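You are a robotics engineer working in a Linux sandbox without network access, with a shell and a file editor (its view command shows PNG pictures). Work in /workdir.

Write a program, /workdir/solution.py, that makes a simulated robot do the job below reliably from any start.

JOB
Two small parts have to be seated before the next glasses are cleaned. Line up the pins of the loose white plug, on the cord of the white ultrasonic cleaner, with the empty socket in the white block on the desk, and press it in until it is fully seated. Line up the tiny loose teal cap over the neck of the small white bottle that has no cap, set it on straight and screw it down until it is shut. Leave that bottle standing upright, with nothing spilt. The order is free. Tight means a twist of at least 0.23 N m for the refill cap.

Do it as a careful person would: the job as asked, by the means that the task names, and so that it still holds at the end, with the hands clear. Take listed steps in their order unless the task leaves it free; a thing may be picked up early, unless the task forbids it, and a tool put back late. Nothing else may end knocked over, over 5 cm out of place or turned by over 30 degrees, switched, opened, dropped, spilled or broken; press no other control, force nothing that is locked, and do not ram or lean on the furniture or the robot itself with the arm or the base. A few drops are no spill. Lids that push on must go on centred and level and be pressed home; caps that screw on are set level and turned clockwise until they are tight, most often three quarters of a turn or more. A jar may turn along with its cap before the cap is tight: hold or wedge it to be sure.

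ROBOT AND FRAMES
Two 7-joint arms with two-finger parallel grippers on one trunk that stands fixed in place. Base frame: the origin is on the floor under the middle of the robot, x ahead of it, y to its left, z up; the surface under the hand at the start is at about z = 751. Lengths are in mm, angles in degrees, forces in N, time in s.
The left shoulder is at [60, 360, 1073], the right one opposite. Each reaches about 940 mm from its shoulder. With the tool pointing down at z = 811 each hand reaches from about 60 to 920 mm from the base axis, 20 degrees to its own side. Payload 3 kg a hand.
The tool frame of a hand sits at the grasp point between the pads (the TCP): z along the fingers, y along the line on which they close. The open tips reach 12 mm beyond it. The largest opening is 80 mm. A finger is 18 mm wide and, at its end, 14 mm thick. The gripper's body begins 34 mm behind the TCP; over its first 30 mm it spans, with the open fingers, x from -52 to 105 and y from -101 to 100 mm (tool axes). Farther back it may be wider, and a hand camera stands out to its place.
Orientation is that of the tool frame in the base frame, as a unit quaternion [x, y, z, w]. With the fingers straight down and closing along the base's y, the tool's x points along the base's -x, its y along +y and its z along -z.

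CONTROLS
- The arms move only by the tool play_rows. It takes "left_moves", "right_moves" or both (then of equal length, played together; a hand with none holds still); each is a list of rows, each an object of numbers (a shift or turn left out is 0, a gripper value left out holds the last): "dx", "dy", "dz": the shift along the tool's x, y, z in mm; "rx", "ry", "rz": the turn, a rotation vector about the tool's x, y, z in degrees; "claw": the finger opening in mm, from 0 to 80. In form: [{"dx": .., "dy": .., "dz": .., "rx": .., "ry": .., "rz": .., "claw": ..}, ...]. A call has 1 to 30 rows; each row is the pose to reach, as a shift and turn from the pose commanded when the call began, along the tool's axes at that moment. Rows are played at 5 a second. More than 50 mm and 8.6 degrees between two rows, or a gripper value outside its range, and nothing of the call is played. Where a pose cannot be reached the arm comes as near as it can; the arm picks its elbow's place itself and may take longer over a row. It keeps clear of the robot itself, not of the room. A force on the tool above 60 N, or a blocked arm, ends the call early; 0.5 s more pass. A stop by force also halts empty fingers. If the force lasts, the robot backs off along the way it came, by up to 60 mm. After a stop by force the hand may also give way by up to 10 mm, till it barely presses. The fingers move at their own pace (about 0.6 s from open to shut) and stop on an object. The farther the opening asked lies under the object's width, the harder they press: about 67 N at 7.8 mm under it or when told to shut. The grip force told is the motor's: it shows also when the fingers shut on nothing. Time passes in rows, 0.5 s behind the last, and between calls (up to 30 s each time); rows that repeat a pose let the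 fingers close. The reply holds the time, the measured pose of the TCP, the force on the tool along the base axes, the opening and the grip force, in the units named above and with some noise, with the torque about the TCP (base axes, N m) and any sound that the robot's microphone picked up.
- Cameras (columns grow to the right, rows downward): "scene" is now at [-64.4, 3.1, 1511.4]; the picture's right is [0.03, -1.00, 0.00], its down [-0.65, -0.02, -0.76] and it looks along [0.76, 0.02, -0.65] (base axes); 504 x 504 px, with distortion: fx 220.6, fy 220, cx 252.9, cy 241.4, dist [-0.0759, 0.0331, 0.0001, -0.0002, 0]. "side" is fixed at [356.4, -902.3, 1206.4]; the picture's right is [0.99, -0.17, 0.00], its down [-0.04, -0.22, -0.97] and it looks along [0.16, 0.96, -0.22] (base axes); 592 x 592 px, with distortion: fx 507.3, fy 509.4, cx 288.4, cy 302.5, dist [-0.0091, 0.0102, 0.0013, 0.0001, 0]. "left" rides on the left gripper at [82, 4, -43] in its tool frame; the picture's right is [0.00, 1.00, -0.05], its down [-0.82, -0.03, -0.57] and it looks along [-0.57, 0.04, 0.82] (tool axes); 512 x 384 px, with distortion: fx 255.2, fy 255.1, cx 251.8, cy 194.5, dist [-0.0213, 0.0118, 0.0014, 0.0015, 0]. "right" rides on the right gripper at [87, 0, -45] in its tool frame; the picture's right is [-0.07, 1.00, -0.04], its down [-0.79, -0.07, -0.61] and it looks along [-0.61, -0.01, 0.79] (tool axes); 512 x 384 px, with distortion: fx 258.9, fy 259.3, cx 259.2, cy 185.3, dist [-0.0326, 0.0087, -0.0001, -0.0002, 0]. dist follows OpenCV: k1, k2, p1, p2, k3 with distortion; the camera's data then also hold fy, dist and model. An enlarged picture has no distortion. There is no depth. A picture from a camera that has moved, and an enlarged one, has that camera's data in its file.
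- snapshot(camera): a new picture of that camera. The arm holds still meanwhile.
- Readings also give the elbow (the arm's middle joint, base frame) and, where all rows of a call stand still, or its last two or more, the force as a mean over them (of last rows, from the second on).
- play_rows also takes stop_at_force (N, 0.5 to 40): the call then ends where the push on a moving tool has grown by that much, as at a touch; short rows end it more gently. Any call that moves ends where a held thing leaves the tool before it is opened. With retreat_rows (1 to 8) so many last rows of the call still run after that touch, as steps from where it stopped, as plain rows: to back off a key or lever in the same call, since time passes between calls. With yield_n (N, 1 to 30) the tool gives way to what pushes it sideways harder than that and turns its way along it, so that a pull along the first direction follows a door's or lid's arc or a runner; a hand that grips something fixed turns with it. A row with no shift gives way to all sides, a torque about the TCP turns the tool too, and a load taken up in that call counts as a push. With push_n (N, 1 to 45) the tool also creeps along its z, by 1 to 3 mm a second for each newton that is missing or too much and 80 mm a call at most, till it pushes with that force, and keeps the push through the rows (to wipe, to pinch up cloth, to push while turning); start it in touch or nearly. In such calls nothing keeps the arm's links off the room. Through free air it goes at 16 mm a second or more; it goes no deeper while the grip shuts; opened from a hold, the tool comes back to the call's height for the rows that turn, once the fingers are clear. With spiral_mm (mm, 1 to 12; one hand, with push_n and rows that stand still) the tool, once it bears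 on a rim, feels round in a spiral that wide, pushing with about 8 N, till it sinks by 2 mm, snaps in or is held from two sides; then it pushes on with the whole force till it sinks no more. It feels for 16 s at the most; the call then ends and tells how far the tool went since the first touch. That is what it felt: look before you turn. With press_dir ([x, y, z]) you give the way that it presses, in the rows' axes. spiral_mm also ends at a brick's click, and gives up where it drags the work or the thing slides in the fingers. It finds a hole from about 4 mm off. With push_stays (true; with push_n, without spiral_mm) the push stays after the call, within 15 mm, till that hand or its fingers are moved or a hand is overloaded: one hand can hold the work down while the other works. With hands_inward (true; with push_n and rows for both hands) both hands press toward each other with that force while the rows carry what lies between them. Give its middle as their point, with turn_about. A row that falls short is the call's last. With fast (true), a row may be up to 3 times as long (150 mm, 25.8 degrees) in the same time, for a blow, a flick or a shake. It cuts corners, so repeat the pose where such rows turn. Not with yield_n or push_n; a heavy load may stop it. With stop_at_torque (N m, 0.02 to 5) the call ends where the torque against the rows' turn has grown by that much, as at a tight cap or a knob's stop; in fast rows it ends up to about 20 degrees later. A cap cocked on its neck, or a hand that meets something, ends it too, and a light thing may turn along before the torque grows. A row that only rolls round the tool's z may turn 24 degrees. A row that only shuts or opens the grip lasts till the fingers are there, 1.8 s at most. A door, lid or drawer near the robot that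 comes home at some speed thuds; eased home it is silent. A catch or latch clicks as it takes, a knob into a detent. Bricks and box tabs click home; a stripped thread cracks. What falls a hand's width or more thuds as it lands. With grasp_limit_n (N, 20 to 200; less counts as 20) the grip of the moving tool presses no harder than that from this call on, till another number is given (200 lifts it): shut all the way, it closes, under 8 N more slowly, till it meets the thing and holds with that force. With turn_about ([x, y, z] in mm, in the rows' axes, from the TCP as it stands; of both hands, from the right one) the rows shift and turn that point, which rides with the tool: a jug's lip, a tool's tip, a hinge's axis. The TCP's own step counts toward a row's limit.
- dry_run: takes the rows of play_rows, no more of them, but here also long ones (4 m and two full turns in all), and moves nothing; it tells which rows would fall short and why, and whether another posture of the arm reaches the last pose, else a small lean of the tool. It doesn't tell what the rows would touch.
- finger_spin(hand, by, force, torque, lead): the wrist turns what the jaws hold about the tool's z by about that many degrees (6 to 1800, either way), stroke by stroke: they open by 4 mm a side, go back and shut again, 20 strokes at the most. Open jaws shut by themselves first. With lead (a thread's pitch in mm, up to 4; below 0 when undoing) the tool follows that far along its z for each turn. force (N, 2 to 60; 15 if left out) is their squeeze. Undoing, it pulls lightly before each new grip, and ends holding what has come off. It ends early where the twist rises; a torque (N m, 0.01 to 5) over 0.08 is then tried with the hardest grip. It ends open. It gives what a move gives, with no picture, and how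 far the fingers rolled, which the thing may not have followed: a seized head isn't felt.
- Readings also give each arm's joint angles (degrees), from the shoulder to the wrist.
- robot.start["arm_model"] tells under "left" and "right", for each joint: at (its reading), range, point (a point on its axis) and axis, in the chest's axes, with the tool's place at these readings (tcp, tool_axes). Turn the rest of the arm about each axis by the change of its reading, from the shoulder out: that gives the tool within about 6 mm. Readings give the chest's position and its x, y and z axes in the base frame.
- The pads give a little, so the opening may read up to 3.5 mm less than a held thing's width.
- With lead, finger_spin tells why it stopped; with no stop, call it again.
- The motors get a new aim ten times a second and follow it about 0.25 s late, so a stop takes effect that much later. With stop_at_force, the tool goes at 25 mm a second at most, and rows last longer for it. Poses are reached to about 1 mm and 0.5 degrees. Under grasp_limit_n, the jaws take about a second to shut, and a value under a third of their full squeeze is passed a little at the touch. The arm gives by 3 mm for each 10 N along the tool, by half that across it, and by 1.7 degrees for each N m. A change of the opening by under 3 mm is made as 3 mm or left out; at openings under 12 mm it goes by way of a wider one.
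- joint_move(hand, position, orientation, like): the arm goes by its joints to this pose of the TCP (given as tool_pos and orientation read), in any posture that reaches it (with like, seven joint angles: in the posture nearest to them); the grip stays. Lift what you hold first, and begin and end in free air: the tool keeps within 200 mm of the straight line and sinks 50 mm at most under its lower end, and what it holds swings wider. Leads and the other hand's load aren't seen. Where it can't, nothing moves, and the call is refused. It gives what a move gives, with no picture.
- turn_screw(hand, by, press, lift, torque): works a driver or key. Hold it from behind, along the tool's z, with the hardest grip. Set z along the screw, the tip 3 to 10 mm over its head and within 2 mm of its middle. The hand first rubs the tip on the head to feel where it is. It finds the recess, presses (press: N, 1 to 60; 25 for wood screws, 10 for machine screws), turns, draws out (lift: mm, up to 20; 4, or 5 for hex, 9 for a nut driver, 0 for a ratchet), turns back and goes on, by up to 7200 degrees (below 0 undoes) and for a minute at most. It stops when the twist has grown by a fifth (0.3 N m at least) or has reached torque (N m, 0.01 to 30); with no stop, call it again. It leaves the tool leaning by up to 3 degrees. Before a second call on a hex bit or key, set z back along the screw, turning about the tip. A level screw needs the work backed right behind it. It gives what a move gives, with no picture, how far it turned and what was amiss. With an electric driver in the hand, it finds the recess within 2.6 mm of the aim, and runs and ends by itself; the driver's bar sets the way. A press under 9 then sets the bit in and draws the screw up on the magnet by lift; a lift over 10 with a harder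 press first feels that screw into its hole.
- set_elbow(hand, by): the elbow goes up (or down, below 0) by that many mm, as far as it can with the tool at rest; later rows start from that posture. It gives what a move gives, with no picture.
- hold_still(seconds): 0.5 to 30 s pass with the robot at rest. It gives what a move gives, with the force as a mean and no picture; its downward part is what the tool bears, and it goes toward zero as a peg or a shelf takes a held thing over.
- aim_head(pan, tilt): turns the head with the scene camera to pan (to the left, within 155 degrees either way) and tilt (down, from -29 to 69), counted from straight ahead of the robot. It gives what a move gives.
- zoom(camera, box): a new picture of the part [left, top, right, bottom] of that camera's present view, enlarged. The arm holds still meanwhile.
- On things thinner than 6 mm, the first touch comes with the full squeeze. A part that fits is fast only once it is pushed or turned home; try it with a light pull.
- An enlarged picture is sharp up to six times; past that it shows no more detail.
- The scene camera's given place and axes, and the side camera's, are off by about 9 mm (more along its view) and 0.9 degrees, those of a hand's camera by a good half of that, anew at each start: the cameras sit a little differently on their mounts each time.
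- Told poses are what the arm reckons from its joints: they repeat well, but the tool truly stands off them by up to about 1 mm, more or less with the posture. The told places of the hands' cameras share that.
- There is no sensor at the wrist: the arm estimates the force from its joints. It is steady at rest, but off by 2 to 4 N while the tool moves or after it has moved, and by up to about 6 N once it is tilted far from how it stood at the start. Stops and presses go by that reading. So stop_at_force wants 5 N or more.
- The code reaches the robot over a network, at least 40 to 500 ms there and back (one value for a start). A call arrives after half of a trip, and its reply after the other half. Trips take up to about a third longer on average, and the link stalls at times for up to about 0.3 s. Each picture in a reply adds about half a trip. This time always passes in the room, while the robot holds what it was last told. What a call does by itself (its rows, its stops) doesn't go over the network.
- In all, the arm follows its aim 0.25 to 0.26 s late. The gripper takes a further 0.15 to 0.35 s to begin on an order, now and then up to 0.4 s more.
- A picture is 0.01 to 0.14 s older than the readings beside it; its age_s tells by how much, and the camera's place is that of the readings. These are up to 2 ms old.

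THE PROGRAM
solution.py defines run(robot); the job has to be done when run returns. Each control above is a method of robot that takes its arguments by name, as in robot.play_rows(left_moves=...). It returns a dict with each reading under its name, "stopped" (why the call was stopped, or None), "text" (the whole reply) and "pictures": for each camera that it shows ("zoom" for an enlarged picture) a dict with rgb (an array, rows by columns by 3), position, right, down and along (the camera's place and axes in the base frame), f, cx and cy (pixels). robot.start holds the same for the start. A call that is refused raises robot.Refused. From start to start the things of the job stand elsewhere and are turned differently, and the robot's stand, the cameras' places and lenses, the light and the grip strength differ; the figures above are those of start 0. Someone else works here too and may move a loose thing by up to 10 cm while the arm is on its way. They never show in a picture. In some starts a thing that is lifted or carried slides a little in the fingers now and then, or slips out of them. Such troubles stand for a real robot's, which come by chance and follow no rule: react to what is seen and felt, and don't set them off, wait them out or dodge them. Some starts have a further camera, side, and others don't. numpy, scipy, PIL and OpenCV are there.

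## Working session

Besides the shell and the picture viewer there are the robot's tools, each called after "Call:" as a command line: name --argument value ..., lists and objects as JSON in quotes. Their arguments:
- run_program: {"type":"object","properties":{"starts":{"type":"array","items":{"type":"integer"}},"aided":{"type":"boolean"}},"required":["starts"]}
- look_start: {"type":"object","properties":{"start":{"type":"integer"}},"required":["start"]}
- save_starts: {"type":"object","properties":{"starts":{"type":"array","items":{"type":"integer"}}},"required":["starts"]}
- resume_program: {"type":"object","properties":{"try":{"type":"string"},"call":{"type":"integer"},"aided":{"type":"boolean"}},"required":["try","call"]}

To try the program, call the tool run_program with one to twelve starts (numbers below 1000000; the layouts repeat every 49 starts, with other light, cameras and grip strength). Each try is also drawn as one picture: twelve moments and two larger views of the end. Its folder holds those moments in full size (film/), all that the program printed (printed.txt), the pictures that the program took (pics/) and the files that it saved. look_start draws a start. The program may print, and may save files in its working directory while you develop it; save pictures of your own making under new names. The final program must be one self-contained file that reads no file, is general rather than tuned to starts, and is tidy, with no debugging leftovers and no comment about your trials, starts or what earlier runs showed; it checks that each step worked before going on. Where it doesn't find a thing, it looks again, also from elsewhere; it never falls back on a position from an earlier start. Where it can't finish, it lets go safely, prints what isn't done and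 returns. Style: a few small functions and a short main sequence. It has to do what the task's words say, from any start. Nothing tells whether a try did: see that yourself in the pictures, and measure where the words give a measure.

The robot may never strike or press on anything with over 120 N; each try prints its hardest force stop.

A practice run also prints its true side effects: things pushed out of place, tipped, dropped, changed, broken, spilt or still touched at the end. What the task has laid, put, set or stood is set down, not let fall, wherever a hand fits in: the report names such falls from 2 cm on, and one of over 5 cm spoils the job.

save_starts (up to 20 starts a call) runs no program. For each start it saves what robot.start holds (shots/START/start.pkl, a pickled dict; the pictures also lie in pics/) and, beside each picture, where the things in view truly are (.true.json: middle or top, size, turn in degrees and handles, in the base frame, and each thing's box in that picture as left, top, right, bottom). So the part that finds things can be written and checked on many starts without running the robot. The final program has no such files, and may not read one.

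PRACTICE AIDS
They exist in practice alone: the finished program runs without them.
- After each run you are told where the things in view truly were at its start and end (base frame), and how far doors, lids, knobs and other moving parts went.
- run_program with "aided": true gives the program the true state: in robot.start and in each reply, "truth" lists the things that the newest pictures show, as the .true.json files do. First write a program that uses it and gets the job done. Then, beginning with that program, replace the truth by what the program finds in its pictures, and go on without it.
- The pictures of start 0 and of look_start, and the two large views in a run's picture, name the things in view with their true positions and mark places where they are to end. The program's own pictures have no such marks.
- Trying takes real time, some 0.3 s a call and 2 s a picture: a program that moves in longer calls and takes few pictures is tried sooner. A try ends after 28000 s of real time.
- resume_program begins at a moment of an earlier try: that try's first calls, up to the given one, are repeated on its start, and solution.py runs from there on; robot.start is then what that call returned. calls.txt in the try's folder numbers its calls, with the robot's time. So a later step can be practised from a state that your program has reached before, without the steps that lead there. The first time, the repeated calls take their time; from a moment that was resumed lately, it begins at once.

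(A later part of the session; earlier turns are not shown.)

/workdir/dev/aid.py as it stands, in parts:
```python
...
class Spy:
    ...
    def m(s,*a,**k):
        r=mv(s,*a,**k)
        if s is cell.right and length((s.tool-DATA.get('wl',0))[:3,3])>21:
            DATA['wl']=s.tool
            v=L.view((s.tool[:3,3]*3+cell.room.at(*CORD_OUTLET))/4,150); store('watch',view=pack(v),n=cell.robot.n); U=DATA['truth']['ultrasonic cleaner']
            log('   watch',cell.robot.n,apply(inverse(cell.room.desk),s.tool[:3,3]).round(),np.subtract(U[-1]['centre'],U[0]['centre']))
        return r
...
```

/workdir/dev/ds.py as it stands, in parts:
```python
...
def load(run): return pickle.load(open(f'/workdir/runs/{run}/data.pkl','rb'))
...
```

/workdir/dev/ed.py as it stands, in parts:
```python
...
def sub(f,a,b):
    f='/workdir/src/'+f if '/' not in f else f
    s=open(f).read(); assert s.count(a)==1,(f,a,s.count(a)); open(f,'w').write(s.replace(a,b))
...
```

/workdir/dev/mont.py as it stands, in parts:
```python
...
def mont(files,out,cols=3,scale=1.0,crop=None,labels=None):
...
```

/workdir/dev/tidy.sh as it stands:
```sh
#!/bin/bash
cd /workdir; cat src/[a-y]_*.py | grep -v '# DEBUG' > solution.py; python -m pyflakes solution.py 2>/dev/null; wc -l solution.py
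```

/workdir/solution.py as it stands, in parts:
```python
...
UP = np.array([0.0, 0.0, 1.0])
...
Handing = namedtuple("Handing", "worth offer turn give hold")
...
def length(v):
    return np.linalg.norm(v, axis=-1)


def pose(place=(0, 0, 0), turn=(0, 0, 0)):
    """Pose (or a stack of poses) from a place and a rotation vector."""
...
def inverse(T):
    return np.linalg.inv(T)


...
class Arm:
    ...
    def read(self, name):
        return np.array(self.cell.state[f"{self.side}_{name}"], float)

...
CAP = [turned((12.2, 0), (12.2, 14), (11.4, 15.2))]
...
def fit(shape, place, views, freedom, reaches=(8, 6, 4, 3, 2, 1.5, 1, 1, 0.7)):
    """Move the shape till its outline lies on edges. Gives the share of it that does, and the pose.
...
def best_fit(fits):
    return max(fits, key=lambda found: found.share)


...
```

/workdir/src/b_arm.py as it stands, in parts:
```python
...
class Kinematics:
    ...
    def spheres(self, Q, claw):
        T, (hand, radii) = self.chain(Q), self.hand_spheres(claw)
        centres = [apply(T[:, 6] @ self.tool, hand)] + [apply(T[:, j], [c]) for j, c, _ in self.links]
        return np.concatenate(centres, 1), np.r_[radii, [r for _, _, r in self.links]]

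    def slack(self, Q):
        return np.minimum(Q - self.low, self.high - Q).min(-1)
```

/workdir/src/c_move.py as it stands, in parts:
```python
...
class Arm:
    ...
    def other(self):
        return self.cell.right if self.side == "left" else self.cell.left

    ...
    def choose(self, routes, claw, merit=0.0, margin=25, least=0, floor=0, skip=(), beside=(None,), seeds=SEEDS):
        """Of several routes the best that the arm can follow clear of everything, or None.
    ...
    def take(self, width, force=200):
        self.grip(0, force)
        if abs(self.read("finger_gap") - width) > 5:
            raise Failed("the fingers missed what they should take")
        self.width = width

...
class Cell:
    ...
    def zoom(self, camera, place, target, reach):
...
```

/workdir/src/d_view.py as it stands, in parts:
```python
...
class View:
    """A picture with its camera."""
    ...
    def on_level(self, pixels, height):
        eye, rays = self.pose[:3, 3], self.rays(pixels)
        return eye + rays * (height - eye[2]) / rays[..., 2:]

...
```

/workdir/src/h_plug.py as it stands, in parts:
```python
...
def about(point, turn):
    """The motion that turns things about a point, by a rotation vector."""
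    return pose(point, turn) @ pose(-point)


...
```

```bash
cd /workdir && grep -v "  press" runs/096_start582/log.txt | cut -c1-200; grep -B12 "take_pins" runs/096_start582/long.txt | cut -c1-140
```

```text
#0 plan_handing Plan(-0.47 h) [566.2 -43.8 960.3] z[ 0.54 -0.2   0.82] h-111 {END l34 r-36 h0.0 a0 w135} hold 1.2 (17s)
  confirm plug 0.9 [0.11 1.4  3.46] [ 2.4   3.78 -0.68]
  confirm plug 0.85 [-0.11  2.    3.45] [ 1.02  2.28 -0.11]
  aloft 0.94 [-1.28  0.77  2.17] [-0.53 -2.33  0.3 ] (array([-0.4 ,  0.98, -2.66]), 36, 34)
  aloft 0.92 [-1.25  1.04  1.99] [ 1.92 -2.2  -0.31] (array([ 0.21,  1.75, -2.91]), 36, 36)
#54 take_pins  gap 22.8 
  aloft 0.61 [-0.21 -0.18  1.85] [ 4.04  5.12 -1.48] (array([-0.07,  2.05, -4.71]), 36, 41)
  aloft 0.77 [ 0.44  0.92 -2.86] [-3.31 -4.91 -1.04] (array([ 1.53,  0.25, -2.75]), 36, 37)
  confirm plug 0.97 [ 0.29  0.09 -0.01] [-0.35  0.18  2.71]
  confirm plug 0.97 [ 0.62 -0.26 -0.63] [-1.28 -0.06  2.32]
  in hand 0.94 [-0.19  0.6  -1.08] [-2.73 -0.69 -0.69]
  enter 4.0 [[  -2.   48.   18.   91. -132.   28.  -49.]] (array([40.96]), array([60.4]))
  near 354.7 [781.4, -182.1, 841.0] F [-0.2, 2.2, 0.2] gap 36.0 ([801.0, -185.0, 836.0], -96.0, 91) ([841.0, -188.0, 837.0], -96.0, 90)
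  touch 6.9 358.5 [801.7, -184.0, 841.6] F [-2.1, 2.7, 1.2] gap 36.0 ([821.0, -187.0, 837.0], -95.0, 91)
  in 6.9 359.6 [801.7, -184.1, 841.6] F [-6.5, 3.2, 2.0] gap 36.0 ([821.0, -187.0, 837.0], -95.0, 91)
#108 insert_plug   
#108 hand_over   
  touch 12.1 378.4 [778.2, -181.5, 838.9] F [-0.5, 1.4, 0.2] gap 0.0 ([821.0, -186.0, 837.0], -98.0, 90)
   #127 play_ r 393.4 [791.0, -183.9, 839.0] F [-10.8, 0.1, 2.3] Tz -0.04 -0.07 gap 0.0 28.3 [  50.   56.  -36.   98. -140.   43.    5.]  ['heard: snap']
  after 403.9 [743.9, -176.9, 839.6] F [0.6, 1.3, 0.6] gap 0.0 ([827.0, -187.0, 837.0], -96.0, 90) ([841.0, -188.0, 837.0], -96.0, 90)
#136 press_plug   
CLEANER moved [0. 0. 0.]
END 416.8
   #44 play_ l 248.6 [519.2, -25.5, 936.1] F [-1.3, -2.7, 1.5] Tz 0.43 -0.07 gap 38.1 0.0 [  81.   26.  -31.  138. -147.   75. -181.]  
   #45 play_ l 250.1 [519.2, -25.7, 935.2] F [-1.6, -1.8, 1.3] Tz 0.31 -0.06 gap 38.1 0.1 [  81.   26.  -31.  138. -148.   74. -180.]  
   #46 zoom left
   #47 zoom right
  aloft 0.92 [-1.25  1.04  1.99] [ 1.92 -2.2  -0.31] (array([ 0.21,  1.75, -2.91]), 36, 36)
   #48 play_ l 254.2 [548.0, -36.0, 940.1] F [-1.9, -2.7, 2.0] Tz 0.25 -0.09 gap 38.1 0.1 [  79.   28.  -32.  133. -149.   69. -180.] {'stop
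   #49 play_ l 255.4 [547.6, -36.9, 941.2] F [-0.7, -2.0, 2.3] Tz 0.22 -0.07 gap 38.1 0.0 [  79.   27.  -32.  133. -150.   68. -180.]  
   #50 play_ l 257.0 [547.3, -37.2, 940.0] F [-1.2, -2.4, 1.7] Tz 0.31 -0.08 gap 38.1 0.2 [  79.   28.  -32.  133. -150.   69. -180.]  
   #51 play_ l 258.6 [547.3, -36.4, 941.1] F [-1.3, -1.7, 2.9] Tz 0.23 -0.05 gap 38.1 0.1 [  79.   27.  -32.  133. -150.   68. -180.]  
   #52 play_ l 260.4 [547.6, -37.0, 939.9] F [-0.7, -2.0, 1.8] Tz 0.13 -0.05 gap 38.1 0.1 [  79.   28.  -32.  133. -150.   68. -180.]  
   #53 play_ l 262.0 [547.7, -36.7, 940.0] F [-0.4, -0.9, 2.3] Tz 0.19 -0.01 gap 22.8 36.1 [  79.   28.  -32.  133. -150.   69. -180.]  
   #54 play_ l 263.1 [547.7, -36.7, 940.0] F [-0.3, -0.6, 2.2] Tz 0.2 0.0 gap 22.8 35.8 [  79.   28.  -32.  133. -150.   69. -180.]  
#54 take_pins  gap 22.8 
```

```bash
cd /workdir && cp -r src src_bak_096 && dev/tidy.sh && cat > dev/lint.py <<'E'
import ast,re,builtins,symtable
s=open('/workdir/solution.py').read(); t=ast.parse(s)
loads={n.id for n in ast.walk(t) if isinstance(n,ast.Name) and isinstance(n.ctx,ast.Load)}
attrs={n.attr for n in ast.walk(t) if isinstance(n,ast.Attribute) and isinstance(n.ctx,ast.Load)}
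top=symtable.symtable(s,'s','exec'); G={x.get_name() for x in top.get_symbols() if x.is_assigned() or x.is_imported()}
print('unused globals',G-loads)
print('unused methods',{n.name for n in ast.walk(t) if isinstance(n,ast.FunctionDef)}-loads-attrs)
print('unused attrs',{n.attr for n in ast.walk(t) if isinstance(n,ast.Attribute) and isinstance(n.ctx,ast.Store)}-attrs)
def walk(tb):
    for x in tb.get_symbols():
        if x.is_global() and x.get_name() not in G and not hasattr(builtins,x.get_name()): print('UNDEFINED',tb.get_name(),x.get_name())
    for c in tb.get_children(): walk(c)
walk(top)
for f in ast.walk(t):
    if isinstance(f,ast.FunctionDef):
        L={n.id for n in ast.walk(f) if isinstance(n,ast.Name) and isinstance(n.ctx,ast.Load)}
        S={n.id for n in ast.walk(f) if isinstance(n,ast.Name) and isinstance(n.ctx,ast.Store)}|{a.arg for a in f.args.args}
        if S-L-{'_','self'}: print('unused local',f.name,S-L-{'_'})
        if f.end_lineno-f.lineno>28: print('long',f.name,f.end_lineno-f.lineno)
print([(i+1,len(l)) for i,l in enumerate(s.split('\n')) if len(l)>125])
E
python dev/lint.py
```

```text
1553 solution.py
unused globals set()
unused methods {'__init__'}
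unused attrs set()
long survey 30
long choose 29
[(113, 130), (121, 126), (711, 128), (714, 127), (823, 131), (940, 127), (1085, 127), (1167, 128), (1199, 126)]
```

```bash
cd /workdir && awk 'length>120{print FILENAME":"FNR": "$0}' src/*.py | grep -v DEBUG
```

```text
src/b_arm.py:17:         forearm = ((0, 0, 58), (0, 65, 62), (-20, 93, 34), (70, 88, 42), (130, 80, 42), (190, 40, 62), (250, 0, 65), (320, 0, 68))
src/b_arm.py:25:             + [(0, 88 * mirror, -105, 16), (0, 0, -128, 50), (0, -62 * mirror, -122, 32), (0, 0, -190, 56), (0, 0, -245, 56)])
src/c_move.py:99:         others, sizes = self.other.kin.spheres((self.other.read("joint angles") if beside is None else beside)[None], 60)
src/c_move.py:138:                 ease = np.minimum(ease, 2 * np.minimum(gap_now / margin, 1) + np.minimum(self.kin.slack(postures) / 20, 1))
src/f_find.py:72:     share, cap = best_fit(fit(CAP, guess @ pose(-7.6 * UP), views, (5, 5, 5, 10, 10, 0), (14, 10, 7, 5, 4, 3, 2, 1.5, 1.5, 1.5))
src/f_find.py:75:     view, k = min(itertools.product(views, (0, 1)), key=lambda pair: unit(pair[0].pose[:3, 3] - middle) @ ends[pair[1]][:3, 2])
src/f_find.py:164:     best = best_fit(fit(PLUG[:1], guess, views, (5, 5, 5, 12, 12, 12), (16, 12, 10, 8, 6, 5, 4, 3, 3)) for guess in guesses)
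src/f_find.py:187:     for around, spread, enough in ((closer if length(closer - place) < 70 else place, 4, 0.84), (place, 9, 0.8), (place, 12, 0.7)):
src/g_cap.py:25:     """Set the held cap on the neck, each new try at a slightly different turn. A bottle that comes up with it is capped."""
src/g_cap.py:109:         grips = [tool_pose(bottle + z * UP, heading, lean) @ pose((0, 0, -3)) for lean, z in ((84, 62), (78, 57), (70, 50))]
src/g_cap.py:110:         plan = arm.choose([[g @ pose((50, 0, -80)), g @ pose((10, 0, -55)), g] for g in grips], 70, margin=15, skip=["bottle"])
src/h_plug.py:64:             yield about(plug[:3, 3], swivel * UP) @ plug @ grip, inverse(grip), -(abs(swivel) / 25 + abs(roll) / 16) ** 2
src/h_plug.py:70:     for slant, way_round, back in itertools.product(range(0, 360, 12), (0, 180), ((0, 0, -19.5), (16, 0, -10), (-16, 0, -10))):
src/h_plug.py:85:     """For those of the grasps that keep clear of the cord: the way in, the plug's pose in the hand, merit and unwinding."""
src/h_plug.py:128:     """A plan that takes the plug in one of these ways, swings it round over the open desk and brings it to the socket."""
src/h_plug.py:152:     ways = [(way_in(plug @ grip), held, 0, turn) for grip, held, merit in side_grasps(np.eye(4), range(26, 60, 8)) if not merit]
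src/h_plug.py:184:             found.append(Handing(give.worth + hold.worth + take.worth - 4.5 - (twist / 75) ** 4, offer, -heading, give, hold))
src/i_plugging.py:226:     """Press the plug home with the tips of the shut fingers, in small steps till it has snapped in and gives no more."""
```

```bash
cd /workdir && python - <<'E'
exec(open('dev/ed.py').read())
sub('b_arm.py',"(130, 80, 42), (190, 40, 62)","(130, 80, 42),\n                   (190, 40, 62)")
sub('b_arm.py',"(0, -62 * mirror, -122, 32), (0, 0, -190, 56), (0, 0, -245, 56)])","(0, -62 * mirror, -122, 32)]\n            + [(0, 0, -190, 56), (0, 0, -245, 56)])")
sub('c_move.py','''        others, sizes = self.other.kin.spheres((self.other.read("joint angles") if beside is None else beside)[None], 60)''','''        posture = self.other.read("joint angles") if beside is None else beside
        others, sizes = self.other.kin.spheres(posture[None], 60)''')
sub('c_move.py',"2 * np.minimum(gap_now / margin, 1) + np.minimum(self.kin.slack(postures) / 20, 1))","2 * (gap_now / margin).clip(max=1) + (self.kin.slack(postures) / 20).clip(max=1))")
sub('f_find.py','''    share, cap = best_fit(fit(CAP, guess @ pose(-7.6 * UP), views, (5, 5, 5, 10, 10, 0), (14, 10, 7, 5, 4, 3, 2, 1.5, 1.5, 1.5))
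                          for guess in guesses)''','''    share, cap = best_fit(fit(CAP, guess @ pose(-7.6 * UP), views, (5, 5, 5, 10, 10, 0),
                              (14, 10, 7, 5, 4, 3, 2, 1.5, 1.5, 1.5)) for guess in guesses)''')
sub('f_find.py',"min(itertools.product(views, (0, 1)), key=","min(itertools.product(views, (0, 1)),\n                  key=")
sub('f_find.py',"(16, 12, 10, 8, 6, 5, 4, 3, 3)) for guess","(16, 12, 10, 8, 6, 5, 4, 3, 3))\n                    for guess")
sub('f_find.py',"    for around, spread, enough in ((closer if length(closer - place) < 70 else place, 4, 0.84)","    likeliest = closer if length(closer - place) < 70 else place\n    for around, spread, enough in ((likeliest, 4, 0.84)")
sub('g_cap.py','''"""Set the held cap on the neck, each new try at a slightly different turn. A bottle that comes up with it is capped."""''','''"""Set the held cap on the neck, each time at a slightly other turn. A bottle that comes up with it is capped."""''')
sub('g_cap.py','''@ pose((0, 0, -3)) for lean, z in ((84, 62), (78, 57), (70, 50))]
        plan = arm.choose([[g @ pose((50, 0, -80)), g @ pose((10, 0, -55)), g] for g in grips], 70, margin=15, skip=["bottle"])''','''@ pose(-3 * UP) for lean, z in ((84, 62), (78, 57), (70, 50))]
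        routes = [[grip @ pose((50, 0, -80)), grip @ pose((10, 0, -55)), grip] for grip in grips]
        plan = arm.choose(routes, 70, margin=15, skip=["bottle"])''')
sub('h_plug.py',"            yield about(plug[:3, 3], swivel * UP) @ plug @ grip, inverse(grip), -(abs(swivel) / 25 + abs(roll) / 16) ** 2","            merit = -(abs(swivel) / 25 + abs(roll) / 16) ** 2\n            yield about(plug[:3, 3], swivel * UP) @ plug @ grip, inverse(grip), merit")
sub('h_plug.py',"    for slant, way_round, back in itertools.product(range(0, 360, 12), (0, 180), ((0, 0, -19.5), (16, 0, -10), (-16, 0, -10))):","    backs = (0, 0, -19.5), (16, 0, -10), (-16, 0, -10)\n    for slant, way_round, back in itertools.product(range(0, 360, 12), (0, 180), backs):")
sub('h_plug.py',"For those of the grasps that keep clear of the cord:","For each grasp that keeps clear of the cord:")
sub('h_plug.py',"swings it round over the open desk and brings it to the socket.","swings it round and brings it to the socket, or None.")
sub('h_plug.py',"held, 0, turn) for grip, held, merit in","held, 0, turn)\n            for grip, held, merit in")
sub('h_plug.py',"            found.append(Handing(give.worth + hold.worth + take.worth - 4.5 - (twist / 75) ** 4, offer,","            worth = give.worth + hold.worth + take.worth - 4.5 - (twist / 75) ** 4\n            found.append(Handing(worth, offer,")
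sub('i_plugging.py',"with the tips of the shut fingers, in small","with the shut fingertips, in small")
E
dev/tidy.sh; python dev/lint.py; awk 'length>120{print FNR": "length}' solution.py; grep -n "#" solution.py; cp solution.py good_097.py
```

```text
1564 solution.py
unused globals set()
unused methods {'__init__'}
unused attrs set()
long survey 30
long choose 29
[]
302: 121
945: 121
37:TROUBLES = Failed, ValueError, cv2.error  # a picture that makes no sense counts as a failed step
40:# ---------------------------------------------------------------- geometry
97:# ---------------------------------------------------------------- arm model and planning
105:        self.low[3] = 35  # keeps the elbow short of its full stretch
111:        mirror = -np.sign(shoulder[1])  # the left arm is the right one's mirror image
264:        sizes[-len(self.kin.links):] += 30  # an elbow drifts off its planned course
431:        self.variety = 0.0  # grows with each new try of a step, so that other plans get their turn
466:# ---------------------------------------------------------------- pictures
547:# ---------------------------------------------------------------- shapes and their outlines
559:# A shape is a list of convex parts. The origin is under the cap and the bottle, and in the plug's middle.
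643:# ---------------------------------------------------------------- finding things
837:# ---------------------------------------------------------------- the cap
891:        arm.play(pose(np.outer((2, 4, 6, 8), UP)))  # wipes off a cap that clings to a pad
1023:# ---------------------------------------------------------------- the plug
1543:# ---------------------------------------------------------------- the job
```

Call:
run_program --starts '[1001,2102,3203,4304,5405,6506,7607,8708,9809,10910,12011,13112]'

```text
start 1001: the program ran to its end; ended at 704 s after 474 calls; force stops 0; side effects: none; picture: runs/097_start1001/film.png
truly, at the start (base frame, mm): ultrasonic cleaner plug middle [828.0, -85.0, 769.0], turned 6.0 degrees; socket middle [913.0, -164.0, 829.0], turned -92.0 degrees; refill bottle middle [588.0, 201.0, 801.0], turned 138.0 degrees; cleaner start button middle [679.0, 181.0, 833.0], slid to -0.0 (shut 0.0, open 2.0); cleaner lid middle [743.0, 239.0, 842.0], turned to -0.0 degrees (shut 0.0, open 98.0); ultrasonic cleaner middle [732.0, 239.0, 791.0], turned -92.0 degrees; refill cap middle [678.0, 537.0, 849.0], turned -69.0 degrees; refill cap middle [538.0, -19.0, 756.0], turned -34.0 degrees; measuring jug middle [560.0, 593.0, 821.0], turned -98.0 degrees; empty refill bottle middle [678.0, 537.0, 802.0], turned -69.0 degrees; lens brush middle [768.0, 399.0, 757.0], turned -30.0 degrees; keyboard middle [919.0, 161.0, 1038.0], turned -90.0 degrees
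truly, at the end (base frame, mm): ultrasonic cleaner plug middle [899.0, -163.0, 829.0], turned -92.0 degrees; socket middle [913.0, -164.0, 829.0], turned -92.0 degrees; refill bottle middle [589.0, 199.0, 801.0], turned 136.0 degrees; measuring jug middle [560.0, 593.0, 821.0], turned -98.0 degrees
truly, parts that move: cleaner start button slides from 0 (shut) to 2 (open) mm: -0 at the start, -0 to -0 on the way, -0 at the end; cleaner lid turns from 0 (shut) to 98 (open) degrees: -0 at the start, -0 to -0 on the way, -0 at the end; reading glasses left temple turns from 84 (shut) to 0 (open) degrees: 0 at the start, 0 to 0 on the way, 0 at the end; desk lamp switch slides from 0 (shut) to 2 (open) mm: -0 at the start, -0 to -0 on the way, -0 at the end; reading glasses right temple turns from 88 (shut) to 0 (open) degrees: 0 at the start, 0 to 0 on the way, 0 at the end; top pedestal drawer slides from 0 (shut) to 455 (open) mm: 0 at the start, 0 to 0 on the way, 0 at the end; computer power button slides from 0 (shut) to 2 (open) mm: -0 at the start, -0 to -0 on the way, -0 at the end; middle pedestal drawer slides from 0 (shut) to 455 (open) mm: 0 at the start, 0 to 0 on the way, 0 at the end

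start 2102: the program ran to its end; ended at 816 s after 568 calls; force stops 0; side effects: none; picture: runs/097_start2102/film.png
truly, at the start (base frame, mm): ultrasonic cleaner plug middle [769.0, 25.0, 777.0], turned -177.0 degrees; socket middle [785.0, -112.0, 835.0], turned -92.0 degrees; refill bottle middle [436.0, 122.0, 807.0], turned -174.0 degrees; keyboard middle [808.0, 238.0, 1044.0], turned -92.0 degrees; cleaner lid middle [613.0, 289.0, 848.0], turned to -0.0 degrees (shut 0.0, open 98.0); cleaner start button middle [549.0, 232.0, 839.0], slid to -0.0 (shut 0.0, open 2.0); ultrasonic cleaner middle [602.0, 290.0, 797.0], turned -92.0 degrees; refill cap middle [569.0, 594.0, 856.0], turned -37.0 degrees; ultrasonic cleaner cord middle [675.0, 82.0, 815.0]; reading glasses middle [747.0, 186.0, 777.0], turned -84.0 degrees; desk lamp middle [896.0, -311.0, 983.0], turned -112.0 degrees; empty refill bottle middle [569.0, 594.0, 808.0], turned -37.0 degrees; lens brush middle [692.0, 528.0, 762.0], turned -55.0 degrees; reading glasses right temple middle [823.0, 255.0, 776.0], turned to 0.0 degrees (shut 88.0, open 0.0); computer mouse middle [970.0, 67.0, 1051.0], turned -148.0 degrees
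truly, at the end (base frame, mm): ultrasonic cleaner plug middle [771.0, -111.0, 835.0], turned -92.0 degrees; socket middle [785.0, -112.0, 835.0], turned -92.0 degrees; refill bottle middle [436.0, 125.0, 807.0], turned -175.0 degrees; refill cap middle [569.0, 594.0, 856.0], turned -37.0 degrees; measuring jug middle [410.0, 682.0, 827.0], turned -92.0 degrees; empty refill bottle middle [569.0, 594.0, 808.0], turned -37.0 degrees; cleaner lid middle [600.0, 285.0, 848.0], turned to -0.0 degrees (shut 0.0, open 98.0)
truly, parts that move: cleaner lid turns from 0 (shut) to 98 (open) degrees: -0 at the start, -0 to -0 on the way, -0 at the end; cleaner start button slides from 0 (shut) to 2 (open) mm: -0 at the start, -0 to -0 on the way, -0 at the end; reading glasses right temple turns from 88 (shut) to 0 (open) degrees: 0 at the start, 0 to 0 on the way, 0 at the end; reading glasses left temple turns from 84 (shut) to 0 (open) degrees: 0 at the start, 0 to 0 on the way, 0 at the end; desk lamp switch slides from 0 (shut) to 2 (open) mm: -0 at the start, -0 to -0 on the way, -0 at the end; top pedestal drawer slides from 0 (shut) to 455 (open) mm: 0 at the start, 0 to 0 on the way, 0 at the end; computer power button slides from 0 (shut) to 2 (open) mm: -0 at the start, -0 to -0 on the way, -0 at the end; middle pedestal drawer slides from 0 (shut) to 455 (open) mm: 0 at the start, 0 to 0 on the way, 0 at the end
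plug_in, try 1: the plug is no longer where it was seen

start 3203: the program ran to its end; ended at 821 s after 538 calls; force stops 0; side effects: none; picture: runs/097_start3203/film.png
truly, at the start (base frame, mm): ultrasonic cleaner plug middle [631.0, 19.0, 764.0], turned -33.0 degrees; socket middle [796.0, -62.0, 822.0], turned -87.0 degrees; refill bottle middle [342.0, 104.0, 794.0], turned -75.0 degrees; keyboard middle [779.0, 270.0, 1032.0], turned -81.0 degrees; cleaner lid middle [587.0, 322.0, 836.0], turned to -0.0 degrees (shut 0.0, open 98.0); cleaner start button middle [529.0, 258.0, 826.0], slid to -0.0 (shut 0.0, open 2.0); ultrasonic cleaner middle [576.0, 321.0, 785.0], turned -87.0 degrees; reading glasses middle [730.0, 231.0, 765.0], turned -79.0 degrees; ultrasonic cleaner cord middle [629.0, 63.0, 772.0]; reading glasses right temple middle [799.0, 308.0, 764.0], turned to 0.0 degrees (shut 88.0, open 0.0); refill cap middle [508.0, 623.0, 843.0], turned -91.0 degrees; lens brush middle [605.0, 539.0, 750.0], turned 15.0 degrees; reading glasses left temple middle [824.0, 187.0, 764.0], turned to 0.0 degrees (shut 84.0, open 0.0); refill cap middle [419.0, 27.0, 750.0], turned -114.0 degrees
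truly, at the end (base frame, mm): ultrasonic cleaner plug middle [782.0, -62.0, 822.0], turned -88.0 degrees; socket middle [796.0, -62.0, 822.0], turned -87.0 degrees; refill bottle middle [343.0, 109.0, 794.0], turned -75.0 degrees; refill cap middle [508.0, 623.0, 843.0], turned -91.0 degrees; empty refill bottle middle [508.0, 623.0, 796.0], turned -91.0 degrees
truly, parts that move: cleaner lid turns from 0 (shut) to 98 (open) degrees: -0 at the start, -0 to -0 on the way, -0 at the end; cleaner start button slides from 0 (shut) to 2 (open) mm: -0 at the start, -0 to -0 on the way, -0 at the end; reading glasses right temple turns from 88 (shut) to 0 (open) degrees: 0 at the start, 0 to 0 on the way, 0 at the end; reading glasses left temple turns from 84 (shut) to 0 (open) degrees: 0 at the start, 0 to 0 on the way, 0 at the end; desk lamp switch slides from 0 (shut) to 2 (open) mm: -0 at the start, -0 to -0 on the way, -0 at the end; top pedestal drawer slides from 0 (shut) to 455 (open) mm: 0 at the start, 0 to 0 on the way, 0 at the end; middle pedestal drawer slides from 0 (shut) to 455 (open) mm: 0 at the start, 0 to 0 on the way, 0 at the end; thumb stick turns from 0 (shut) to 20 (open) degrees: 0 at the start, 0 to 0 on the way, 0 at the end

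start 4304: the program ran to its end; ended at 517 s after 364 calls; force stops 0; side effects: none; picture: runs/097_start4304/film.png
truly, at the start (base frame, mm): ultrasonic cleaner plug middle [609.0, 96.0, 779.0], turned 47.0 degrees; socket middle [862.0, -67.0, 836.0], turned -87.0 degrees; refill bottle middle [417.0, 281.0, 808.0], turned 127.0 degrees; cleaner start button middle [596.0, 254.0, 840.0], slid to -0.0 (shut 0.0, open 2.0); cleaner lid middle [654.0, 317.0, 850.0], turned to -0.0 degrees (shut 0.0, open 98.0); ultrasonic cleaner middle [644.0, 316.0, 799.0], turned -87.0 degrees; refill cap middle [578.0, 613.0, 857.0], turned -141.0 degrees; keyboard middle [837.0, 257.0, 1045.0], turned -85.0 degrees; empty refill bottle middle [578.0, 613.0, 810.0], turned -141.0 degrees
truly, at the end (base frame, mm): ultrasonic cleaner plug middle [848.0, -68.0, 836.0], turned -87.0 degrees; socket middle [862.0, -67.0, 836.0], turned -87.0 degrees; refill bottle middle [420.0, 283.0, 808.0], turned 128.0 degrees; refill cap middle [420.0, 283.0, 856.0], turned 137.0 degrees; refill cap middle [578.0, 613.0, 857.0], turned -141.0 degrees
truly, parts that move: cleaner start button slides from 0 (shut) to 2 (open) mm: -0 at the start, -0 to -0 on the way, -0 at the end; cleaner lid turns from 0 (shut) to 98 (open) degrees: -0 at the start, -0 to -0 on the way, -0 at the end; reading glasses left temple turns from 84 (shut) to 0 (open) degrees: 0 at the start, 0 to 0 on the way, 0 at the end; desk lamp switch slides from 0 (shut) to 2 (open) mm: -0 at the start, -0 to -0 on the way, -0 at the end; reading glasses right temple turns from 88 (shut) to 0 (open) degrees: 0 at the start, 0 to 0 on the way, 0 at the end; top pedestal drawer slides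 from 0 (shut) to 455 (open) mm: 0 at the start, 0 to 0 on the way, 0 at the end; middle pedestal drawer slides from 0 (shut) to 455 (open) mm: 0 at the start, 0 to 0 on the way, 0 at the end

start 5405: the program ran to its end; ended at 1027 s after 685 calls; force stops 0; side effects: none; picture: runs/097_start5405/film.png
truly, at the start (base frame, mm): ultrasonic cleaner plug middle [869.0, -14.0, 772.0], turned -107.0 degrees; socket middle [929.0, -207.0, 829.0], turned -95.0 degrees; refill bottle middle [444.0, 164.0, 801.0], turned 152.0 degrees; cleaner start button middle [710.0, 147.0, 833.0], slid to -0.0 (shut 0.0, open 2.0); cleaner lid middle [776.0, 202.0, 842.0], turned to -0.0 degrees (shut 0.0, open 98.0); ultrasonic cleaner middle [765.0, 203.0, 792.0], turned -95.0 degrees; refill cap middle [556.0, -66.0, 757.0], turned -127.0 degrees; keyboard middle [949.0, 117.0, 1039.0], turned -93.0 degrees
truly, at the end (base frame, mm): ultrasonic cleaner plug middle [916.0, -206.0, 829.0], turned -95.0 degrees; socket middle [929.0, -207.0, 829.0], turned -95.0 degrees; refill bottle middle [446.0, 168.0, 801.0], turned 150.0 degrees; measuring jug middle [544.0, 618.0, 822.0], turned -56.0 degrees
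truly, parts that move: cleaner start button slides from 0 (shut) to 2 (open) mm: -0 at the start, -0 to -0 on the way, -0 at the end; cleaner lid turns from 0 (shut) to 98 (open) degrees: -0 at the start, -0 to -0 on the way, -0 at the end; reading glasses left temple turns from 84 (shut) to 0 (open) degrees: 0 at the start, 0 to 0 on the way, 0 at the end; reading glasses right temple turns from 88 (shut) to 0 (open) degrees: 0 at the start, 0 to 0 on the way, 0 at the end; computer power button slides from 0 (shut) to 2 (open) mm: -0 at the start, -0 to -0 on the way, -0 at the end; top pedestal drawer slides from 0 (shut) to 455 (open) mm: 0 at the start, 0 to 0 on the way, 0 at the end; middle pedestal drawer slides from 0 (shut) to 455 (open) mm: 0 at the start, 0 to 0 on the way, 0 at the end
plug_in, try 1: the fingers missed what they should take
plug_in, try 2: the hand met something on its way

start 6506: the program ran to its end; ended at 793 s after 550 calls; force stops 0; side effects: none; picture: runs/097_start6506/film.png
truly, at the start (base frame, mm): ultrasonic cleaner plug middle [584.0, 14.0, 764.0], turned 65.0 degrees; socket middle [783.0, -135.0, 823.0], turned -93.0 degrees; refill bottle middle [387.0, 156.0, 795.0], turned -125.0 degrees; cleaner start button middle [551.0, 211.0, 827.0], slid to -0.0 (shut 0.0, open 2.0); keyboard middle [791.0, 190.0, 1032.0], turned -91.0 degrees; cleaner lid middle [615.0, 268.0, 836.0], turned to -0.0 degrees (shut 0.0, open 98.0); refill cap middle [402.0, 3.0, 750.0], turned -138.0 degrees; ultrasonic cleaner cord middle [616.0, 24.0, 753.0]; ultrasonic cleaner middle [604.0, 268.0, 785.0], turned -93.0 degrees
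truly, at the end (base frame, mm): ultrasonic cleaner plug middle [770.0, -134.0, 823.0], turned -93.0 degrees; socket middle [783.0, -135.0, 823.0], turned -93.0 degrees; refill bottle middle [389.0, 157.0, 795.0], turned -126.0 degrees; refill cap middle [565.0, 564.0, 844.0], turned -138.0 degrees; measuring jug middle [416.0, 662.0, 815.0], turned -93.0 degrees
truly, parts that move: cleaner start button slides from 0 (shut) to 2 (open) mm: -0 at the start, -0 to -0 on the way, -0 at the end; cleaner lid turns from 0 (shut) to 98 (open) degrees: -0 at the start, -0 to -0 on the way, -0 at the end; reading glasses left temple turns from 84 (shut) to 0 (open) degrees: 0 at the start, 0 to 0 on the way, 0 at the end; desk lamp switch slides from 0 (shut) to 2 (open) mm: -0 at the start, -0 to -0 on the way, -0 at the end; reading glasses right temple turns from 88 (shut) to 0 (open) degrees: 0 at the start, 0 to 0 on the way, 0 at the end; computer power button slides from 0 (shut) to 2 (open) mm: -0 at the start, -0 to -0 on the way, -0 at the end; top pedestal drawer slides from 0 (shut) to 455 (open) mm: 0 at the start, 0 to 0 on the way, 0 at the end; middle pedestal drawer slides from 0 (shut) to 455 (open) mm: 0 at the start, 0 to 0 on the way, 0 at the end
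plug_in, try 1: the plug is not in the socket

start 7607: the program ran to its end; ended at 577 s after 403 calls; force stops 0; side effects: none; picture: runs/097_start7607/film.png
truly, at the start (base frame, mm): ultrasonic cleaner plug middle [682.0, 54.0, 777.0], turned 20.0 degrees; socket middle [930.0, -140.0, 835.0], turned -90.0 degrees; refill bottle middle [440.0, 88.0, 807.0], turned 38.0 degrees; cleaner start button middle [683.0, 196.0, 839.0], slid to -0.0 (shut 0.0, open 2.0); cleaner lid middle [745.0, 256.0, 849.0], turned to -0.0 degrees (shut 0.0, open 98.0); ultrasonic cleaner middle [734.0, 256.0, 798.0], turned -90.0 degrees; refill cap middle [541.0, -18.0, 763.0], turned -117.0 degrees; keyboard middle [956.0, 154.0, 1045.0], turned -100.0 degrees; ultrasonic cleaner cord middle [758.0, 22.0, 786.0]; refill cap middle [687.0, 543.0, 856.0], turned -90.0 degrees
truly, at the end (base frame, mm): ultrasonic cleaner plug middle [916.0, -139.0, 835.0], turned -90.0 degrees; socket middle [930.0, -140.0, 835.0], turned -90.0 degrees; refill bottle middle [442.0, 92.0, 807.0], turned 37.0 degrees; measuring jug middle [539.0, 607.0, 828.0], turned -146.0 degrees
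truly, parts that move: cleaner start button slides from 0 (shut) to 2 (open) mm: -0 at the start, -0 to -0 on the way, -0 at the end; cleaner lid turns from 0 (shut) to 98 (open) degrees: -0 at the start, -0 to -0 on the way, -0 at the end; reading glasses left temple turns from 84 (shut) to 0 (open) degrees: 0 at the start, 0 to 0 on the way, 0 at the end; desk lamp switch slides from 0 (shut) to 2 (open) mm: -0 at the start, -0 to -0 on the way, -0 at the end; reading glasses right temple turns from 88 (shut) to 0 (open) degrees: 0 at the start, 0 to 0 on the way, 0 at the end; top pedestal drawer slides from 0 (shut) to 455 (open) mm: 0 at the start, 0 to 0 on the way, 0 at the end; middle pedestal drawer slides from 0 (shut) to 455 (open) mm: 0 at the start, 0 to 0 on the way, 0 at the end

start 8708: the program ran to its end; ended at 525 s after 359 calls; force stops 0; side effects: none; picture: runs/097_start8708/film.png
truly, at the start (base frame, mm): ultrasonic cleaner plug middle [623.0, -63.0, 765.0], turned 112.0 degrees; socket middle [822.0, -270.0, 823.0], turned -91.0 degrees; refill bottle middle [435.0, 224.0, 795.0], turned -4.0 degrees; keyboard middle [823.0, 55.0, 1031.0], turned -89.0 degrees; cleaner lid middle [646.0, 129.0, 836.0], turned to -0.0 degrees (shut 0.0, open 98.0); cleaner start button middle [583.0, 71.0, 827.0], slid to -0.0 (shut 0.0, open 2.0); ultrasonic cleaner middle [635.0, 130.0, 785.0], turned -91.0 degrees; refill cap middle [595.0, 440.0, 843.0], turned -105.0 degrees; lens brush middle [645.0, 350.0, 750.0], turned -31.0 degrees; refill cap middle [452.0, -146.0, 750.0], turned -62.0 degrees; empty refill bottle middle [595.0, 440.0, 796.0], turned -105.0 degrees; ultrasonic cleaner cord middle [688.0, -68.0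, 767.0]; reading glasses middle [776.0, 27.0, 767.0], turned -83.0 degrees; computer power button middle [955.0, 184.0, 889.0], slid to -0.0 (shut 0.0, open 2.0)
truly, at the end (base frame, mm): ultrasonic cleaner plug middle [808.0, -270.0, 823.0], turned -93.0 degrees; socket middle [822.0, -270.0, 823.0], turned -91.0 degrees; refill bottle middle [439.0, 226.0, 795.0], turned -6.0 degrees; measuring jug middle [462.0, 539.0, 815.0], turned -123.0 degrees; refill cap middle [595.0, 440.0, 843.0], turned -105.0 degrees; refill cap middle [439.0, 226.0, 842.0], turned 117.0 degrees
truly, parts that move: cleaner lid turns from 0 (shut) to 98 (open) degrees: -0 at the start, -0 to -0 on the way, -0 at the end; cleaner start button slides from 0 (shut) to 2 (open) mm: -0 at the start, -0 to -0 on the way, -0 at the end; computer power button slides from 0 (shut) to 2 (open) mm: -0 at the start, -0 to -0 on the way, -0 at the end; reading glasses left temple turns from 84 (shut) to 0 (open) degrees: 0 at the start, 0 to 0 on the way, 0 at the end; desk lamp switch slides from 0 (shut) to 2 (open) mm: -0 at the start, -0 to -0 on the way, -0 at the end; reading glasses right temple turns from 88 (shut) to 0 (open) degrees: 0 at the start, 0 to 0 on the way, 0 at the end; monitor screen turns from 0 (shut) to 15 (open) degrees: -0 at the start, -0 to -0 on the way, -0 at the end; top pedestal drawer slides from 0 (shut) to 455 (open) mm: 0 at the start, 0 to 0 on the way, 0 at the end

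start 9809: the program ran to its end; ended at 679 s after 416 calls; force stops 0; side effects: none; picture: runs/097_start9809/film.png
truly, at the start (base frame, mm): ultrasonic cleaner plug middle [730.0, -91.0, 775.0], turned -149.0 degrees; socket middle [972.0, -150.0, 834.0], turned -88.0 degrees; refill bottle middle [457.0, 129.0, 806.0], turned 178.0 degrees; cleaner start button middle [712.0, 175.0, 838.0], slid to -0.0 (shut 0.0, open 2.0); cleaner lid middle [771.0, 238.0, 847.0], turned to -0.0 degrees (shut 0.0, open 98.0); ultrasonic cleaner middle [760.0, 237.0, 796.0], turned -88.0 degrees; refill cap middle [692.0, 539.0, 855.0], turned -71.0 degrees; refill cap middle [586.0, -63.0, 761.0], turned -104.0 degrees
truly, at the end (base frame, mm): ultrasonic cleaner plug middle [959.0, -150.0, 834.0], turned -88.0 degrees; socket middle [972.0, -150.0, 834.0], turned -88.0 degrees; refill bottle middle [454.0, 125.0, 806.0], turned 179.0 degrees
truly, parts that move: cleaner start button slides from 0 (shut) to 2 (open) mm: -0 at the start, -0 to -0 on the way, -0 at the end; cleaner lid turns from 0 (shut) to 98 (open) degrees: -0 at the start, -0 to -0 on the way, -0 at the end; reading glasses left temple turns from 84 (shut) to 0 (open) degrees: 0 at the start, 0 to 0 on the way, 0 at the end; reading glasses right temple turns from 88 (shut) to 0 (open) degrees: 0 at the start, 0 to 0 on the way, 0 at the end; desk lamp switch slides from 0 (shut) to 2 (open) mm: -0 at the start, -0 to -0 on the way, -0 at the end; top pedestal drawer slides from 0 (shut) to 455 (open) mm: 0 at the start, 0 to 0 on the way, 0 at the end; middle pedestal drawer slides from 0 (shut) to 455 (open) mm: 0 at the start, 0 to 0 on the way, 0 at the end

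start 10910: the program ran to its end; ended at 981 s after 505 calls; force stops 0; side effects: none; picture: runs/097_start10910/film.png
truly, at the start (base frame, mm): ultrasonic cleaner plug middle [704.0, -15.0, 774.0], turned -155.0 degrees; socket middle [951.0, -277.0, 837.0], turned -96.0 degrees; refill bottle middle [553.0, 68.0, 809.0], turned -103.0 degrees; cleaner start button middle [736.0, 80.0, 841.0], slid to -0.0 (shut 0.0, open 2.0); cleaner lid middle [803.0, 134.0, 850.0], turned to -0.0 degrees (shut 0.0, open 98.0); refill cap middle [590.0, -137.0, 764.0], turned -72.0 degrees; refill cap middle [777.0, 437.0, 858.0], turned -81.0 degrees; ultrasonic cleaner middle [792.0, 135.0, 799.0], turned -96.0 degrees
truly, at the end (base frame, mm): ultrasonic cleaner plug middle [937.0, -275.0, 837.0], turned -97.0 degrees; socket middle [951.0, -277.0, 837.0], turned -96.0 degrees; refill bottle middle [555.0, 69.0, 809.0], turned -103.0 degrees; measuring jug middle [619.0, 561.0, 829.0], turned -139.0 degrees
truly, parts that move: cleaner start button slides from 0 (shut) to 2 (open) mm: -0 at the start, -0 to -0 on the way, -0 at the end; cleaner lid turns from 0 (shut) to 98 (open) degrees: -0 at the start, -0 to -0 on the way, -0 at the end; reading glasses left temple turns from 84 (shut) to 0 (open) degrees: 0 at the start, 0 to 0 on the way, 0 at the end; desk lamp switch slides from 0 (shut) to 2 (open) mm: -0 at the start, -0 to -0 on the way, -0 at the end; reading glasses right temple turns from 88 (shut) to 0 (open) degrees: 0 at the start, 0 to 0 on the way, 0 at the end; computer power button slides from 0 (shut) to 2 (open) mm: -0 at the start, -0 to -0 on the way, -0 at the end; monitor screen turns from 0 (shut) to 15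 (open) degrees: -0 at the start, -0 to -0 on the way, -0 at the end; top pedestal drawer slides from 0 (shut) to 455 (open) mm: 0 at the start, 0 to 0 on the way, 0 at the end
plug_in, try 1: the fingers missed what they should take

start 12011: the program ran to its end; ended at 1263 s after 667 calls; force stops 0; side effects: none; picture: runs/097_start12011/film.png
truly, at the start (base frame, mm): ultrasonic cleaner plug middle [668.0, 11.0, 765.0], turned 48.0 degrees; socket middle [799.0, -203.0, 824.0], turned -96.0 degrees; refill bottle middle [325.0, 201.0, 796.0], turned 124.0 degrees; keyboard middle [829.0, 131.0, 1033.0], turned -94.0 degrees; cleaner lid middle [655.0, 209.0, 837.0], turned to -0.0 degrees (shut 0.0, open 98.0); cleaner start button middle [587.0, 156.0, 828.0], slid to -0.0 (shut 0.0, open 2.0); ultrasonic cleaner middle [644.0, 210.0, 786.0], turned -96.0 degrees; refill cap middle [615.0, 504.0, 845.0], turned -115.0 degrees; refill cap middle [445.0, -44.0, 751.0], turned -155.0 degrees
truly, at the end (base frame, mm): ultrasonic cleaner plug middle [785.0, -202.0, 824.0], turned -96.0 degrees; socket middle [799.0, -203.0, 824.0], turned -96.0 degrees; refill bottle middle [327.0, 204.0, 796.0], turned 123.0 degrees; refill cap middle [615.0, 504.0, 845.0], turned -115.0 degrees; measuring jug middle [480.0, 615.0, 816.0], turned -96.0 degrees
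truly, parts that move: cleaner lid turns from 0 (shut) to 98 (open) degrees: -0 at the start, -0 to -0 on the way, -0 at the end; cleaner start button slides from 0 (shut) to 2 (open) mm: -0 at the start, -0 to -0 on the way, -0 at the end; reading glasses left temple turns from 84 (shut) to 0 (open) degrees: 0 at the start, 0 to 0 on the way, 0 at the end; desk lamp switch slides from 0 (shut) to 2 (open) mm: -0 at the start, -0 to -0 on the way, -0 at the end; reading glasses right temple turns from 88 (shut) to 0 (open) degrees: 0 at the start, 0 to 0 on the way, 0 at the end; computer power button slides from 0 (shut) to 2 (open) mm: -0 at the start, -0 to -0 on the way, -0 at the end; top pedestal drawer slides from 0 (shut) to 455 (open) mm: 0 at the start, 0 to 0 on the way, 0 at the end; middle pedestal drawer slides from 0 (shut) to 455 (open) mm: 0 at the start, 0 to 0 on the way, 0 at the end
plug_in, try 1: the plug has turned in the fingers
plug_in, try 2: the pins did not find the holes

start 13112: the program ran to its end; ended at 615 s after 414 calls; force stops 0; side effects: none; picture: runs/097_start13112/film.png
truly, at the start (base frame, mm): ultrasonic cleaner plug middle [559.0, -14.0, 772.0], turned 135.0 degrees; socket middle [817.0, -124.0, 829.0], turned -91.0 degrees; refill bottle middle [427.0, 160.0, 801.0], turned 101.0 degrees; cleaner lid middle [638.0, 275.0, 842.0], turned to -0.0 degrees (shut 0.0, open 98.0); keyboard middle [816.0, 201.0, 1037.0], turned -89.0 degrees; cleaner start button middle [576.0, 216.0, 833.0], slid to -0.0 (shut 0.0, open 2.0); ultrasonic cleaner middle [628.0, 275.0, 791.0], turned -91.0 degrees; refill cap middle [574.0, 569.0, 850.0], turned -147.0 degrees; reading glasses middle [774.0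, 173.0, 771.0], turned -83.0 degrees; ultrasonic cleaner cord middle [651.0, 44.0, 778.0]; lens brush middle [732.0, 463.0, 757.0], turned -57.0 degrees; empty refill bottle middle [574.0, 569.0, 802.0], turned -147.0 degrees; reading glasses right temple middle [849.0, 244.0, 771.0], turned to 0.0 degrees (shut 88.0, open 0.0); computer power button middle [947.0, 331.0, 895.0], slid to -0.0 (shut 0.0, open 2.0); computer mouse middle [977.0, 27.0, 1045.0], turned -106.0 degrees
truly, at the end (base frame, mm): ultrasonic cleaner plug middle [804.0, -123.0, 829.0], turned -91.0 degrees; socket middle [817.0, -124.0, 829.0], turned -91.0 degrees; refill bottle middle [429.0, 163.0, 801.0], turned 104.0 degrees; refill cap middle [574.0, 569.0, 850.0], turned -147.0 degrees; measuring jug middle [426.0, 626.0, 821.0], turned -36.0 degrees; empty refill bottle middle [574.0, 569.0, 802.0], turned -147.0 degrees
truly, parts that move: cleaner lid turns from 0 (shut) to 98 (open) degrees: -0 at the start, -0 to -0 on the way, -0 at the end; cleaner start button slides from 0 (shut) to 2 (open) mm: -0 at the start, -0 to -0 on the way, -0 at the end; reading glasses right temple turns from 88 (shut) to 0 (open) degrees: 0 at the start, 0 to 0 on the way, 0 at the end; computer power button slides from 0 (shut) to 2 (open) mm: -0 at the start, -0 to -0 on the way, -0 at the end; reading glasses left temple turns from 84 (shut) to 0 (open) degrees: 0 at the start, 0 to 0 on the way, 0 at the end; desk lamp switch slides from 0 (shut) to 2 (open) mm: -0 at the start, -0 to -0 on the way, -0 at the end; top pedestal drawer slides from 0 (shut) to 455 (open) mm: 0 at the start, 0 to 0 on the way, 0 at the end; middle pedestal drawer slides from 0 (shut) to 455 (open) mm: 0 at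 the start, 0 to 0 on the way, 0 at the end
plug_in, try 1: what the hand carried slipped out or got caught
```

```bash
cd /workdir && cat dev/mont.py; cat > dev/judge.py <<'E'
import sys,glob,json,cv2,numpy as np
sys.path[:0]=['/workdir','/workdir/dev']
import good_097 as S
from mont import mont
def view(f):
    j=json.load(open(f[:-4]+'.json')); j['rgb']=cv2.imread(f)[...,::-1]; return S.View(j)
A=[];B=[];L=[]
for d in sorted(glob.glob('/workdir/runs/%s*'%sys.argv[1]),key=lambda d:int(d.split('start')[-1])):
    z=sorted(glob.glob(d+'/pics/*zoom.png'),key=lambda f:int(f.split('/')[-1].split('_')[0]))
    v=view(z[-2]); w=view(z[-1])
    best=S.best_fit(S.fit(S.BOTTLE,S.pose(v.on_level(v.size/2,h+52)-52*S.UP),[v],(4,4,0,0,0,0),(10,7,5,4,3,2,1.5,1.2,1.2)) for h in (736,742,748,754))
    cap=S.best_fit(S.fit(S.CAP,best.place@S.pose(h*S.UP),[v,w],(.05,.05,3,0,0,0),(3,2,1.5,1.2,1.2)) for h in (90,93,96,99))
    print(d[-14:],'bottle %.2f cap %.2f rim height %.1f'%(best.share,cap.share,(cap.place-best.place)[2,3]))
    A.append(cv2.imread(z[-1])); L.append(d.split('start')[-1])
    s=sorted(glob.glob(d+'/pics/*scene.png'))[-1]; e=sorted(glob.glob(d+'/film/*.png'))[-1]
    a,b=cv2.imread(s),cv2.imread(e); b=cv2.resize(b,a.shape[1::-1])
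    B.append(np.vstack([a[170:330,130:350],b[170:330,130:350]]))
mont(A,'/tmp/m.png',6,.45,labels=L); mont(B,'/tmp/n.png',6,1.4,labels=L)
E
python dev/judge.py 097
```

```text
import sys,cv2,numpy as np
def mont(files,out,cols=3,scale=1.0,crop=None,labels=None):
    ims=[]
    for i,f in enumerate(files):
        im=cv2.imread(f) if isinstance(f,str) else f
        if im is None: continue
        if crop: im=im[crop[1]:crop[3],crop[0]:crop[2]]
        if scale!=1: im=cv2.resize(im,None,fx=scale,fy=scale,interpolation=cv2.INTER_CUBIC if scale>1 else cv2.INTER_AREA)
        im=im.copy()
        lab=labels[i] if labels else (f[-30:] if isinstance(f,str) else '')
        cv2.putText(im,str(lab),(3,12),0,0.4,(0,255,255),1)
        ims.append(im)
    h=max(i.shape[0] for i in ims);w=max(i.shape[1] for i in ims)
    rows=(len(ims)+cols-1)//cols
    M=np.zeros((rows*h,cols*w,3),np.uint8)
    for k,i in enumerate(ims):
        M[k//cols*h:k//cols*h+i.shape[0],k%cols*w:k%cols*w+i.shape[1]]=i
    cv2.imwrite(out,M)
if __name__=='__main__':
    mont(sys.argv[4:],sys.argv[1],int(sys.argv[2]),float(sys.argv[3]))
/097_start1001 bottle 0.84 cap 0.99 rim height 91.6
/097_start2102 bottle 0.87 cap 0.99 rim height 91.0
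/097_start3203 bottle 0.86 cap 0.99 rim height 90.7
/097_start4304 bottle 0.47 cap 0.47 rim height 87.7
/097_start5405 bottle 0.86 cap 0.99 rim height 91.5
/097_start6506 bottle 0.85 cap 0.95 rim height 91.8
/097_start7607 bottle 0.85 cap 0.92 rim height 91.8
/097_start8708 bottle 0.57 cap 0.60 rim height 89.3
/097_start9809 bottle 0.87 cap 0.99 rim height 90.9
097_start10910 bottle 0.86 cap 0.99 rim height 91.9
097_start12011 bottle 0.85 cap 0.99 rim height 91.0
097_start13112 bottle 0.79 cap 0.73 rim height 89.8
```

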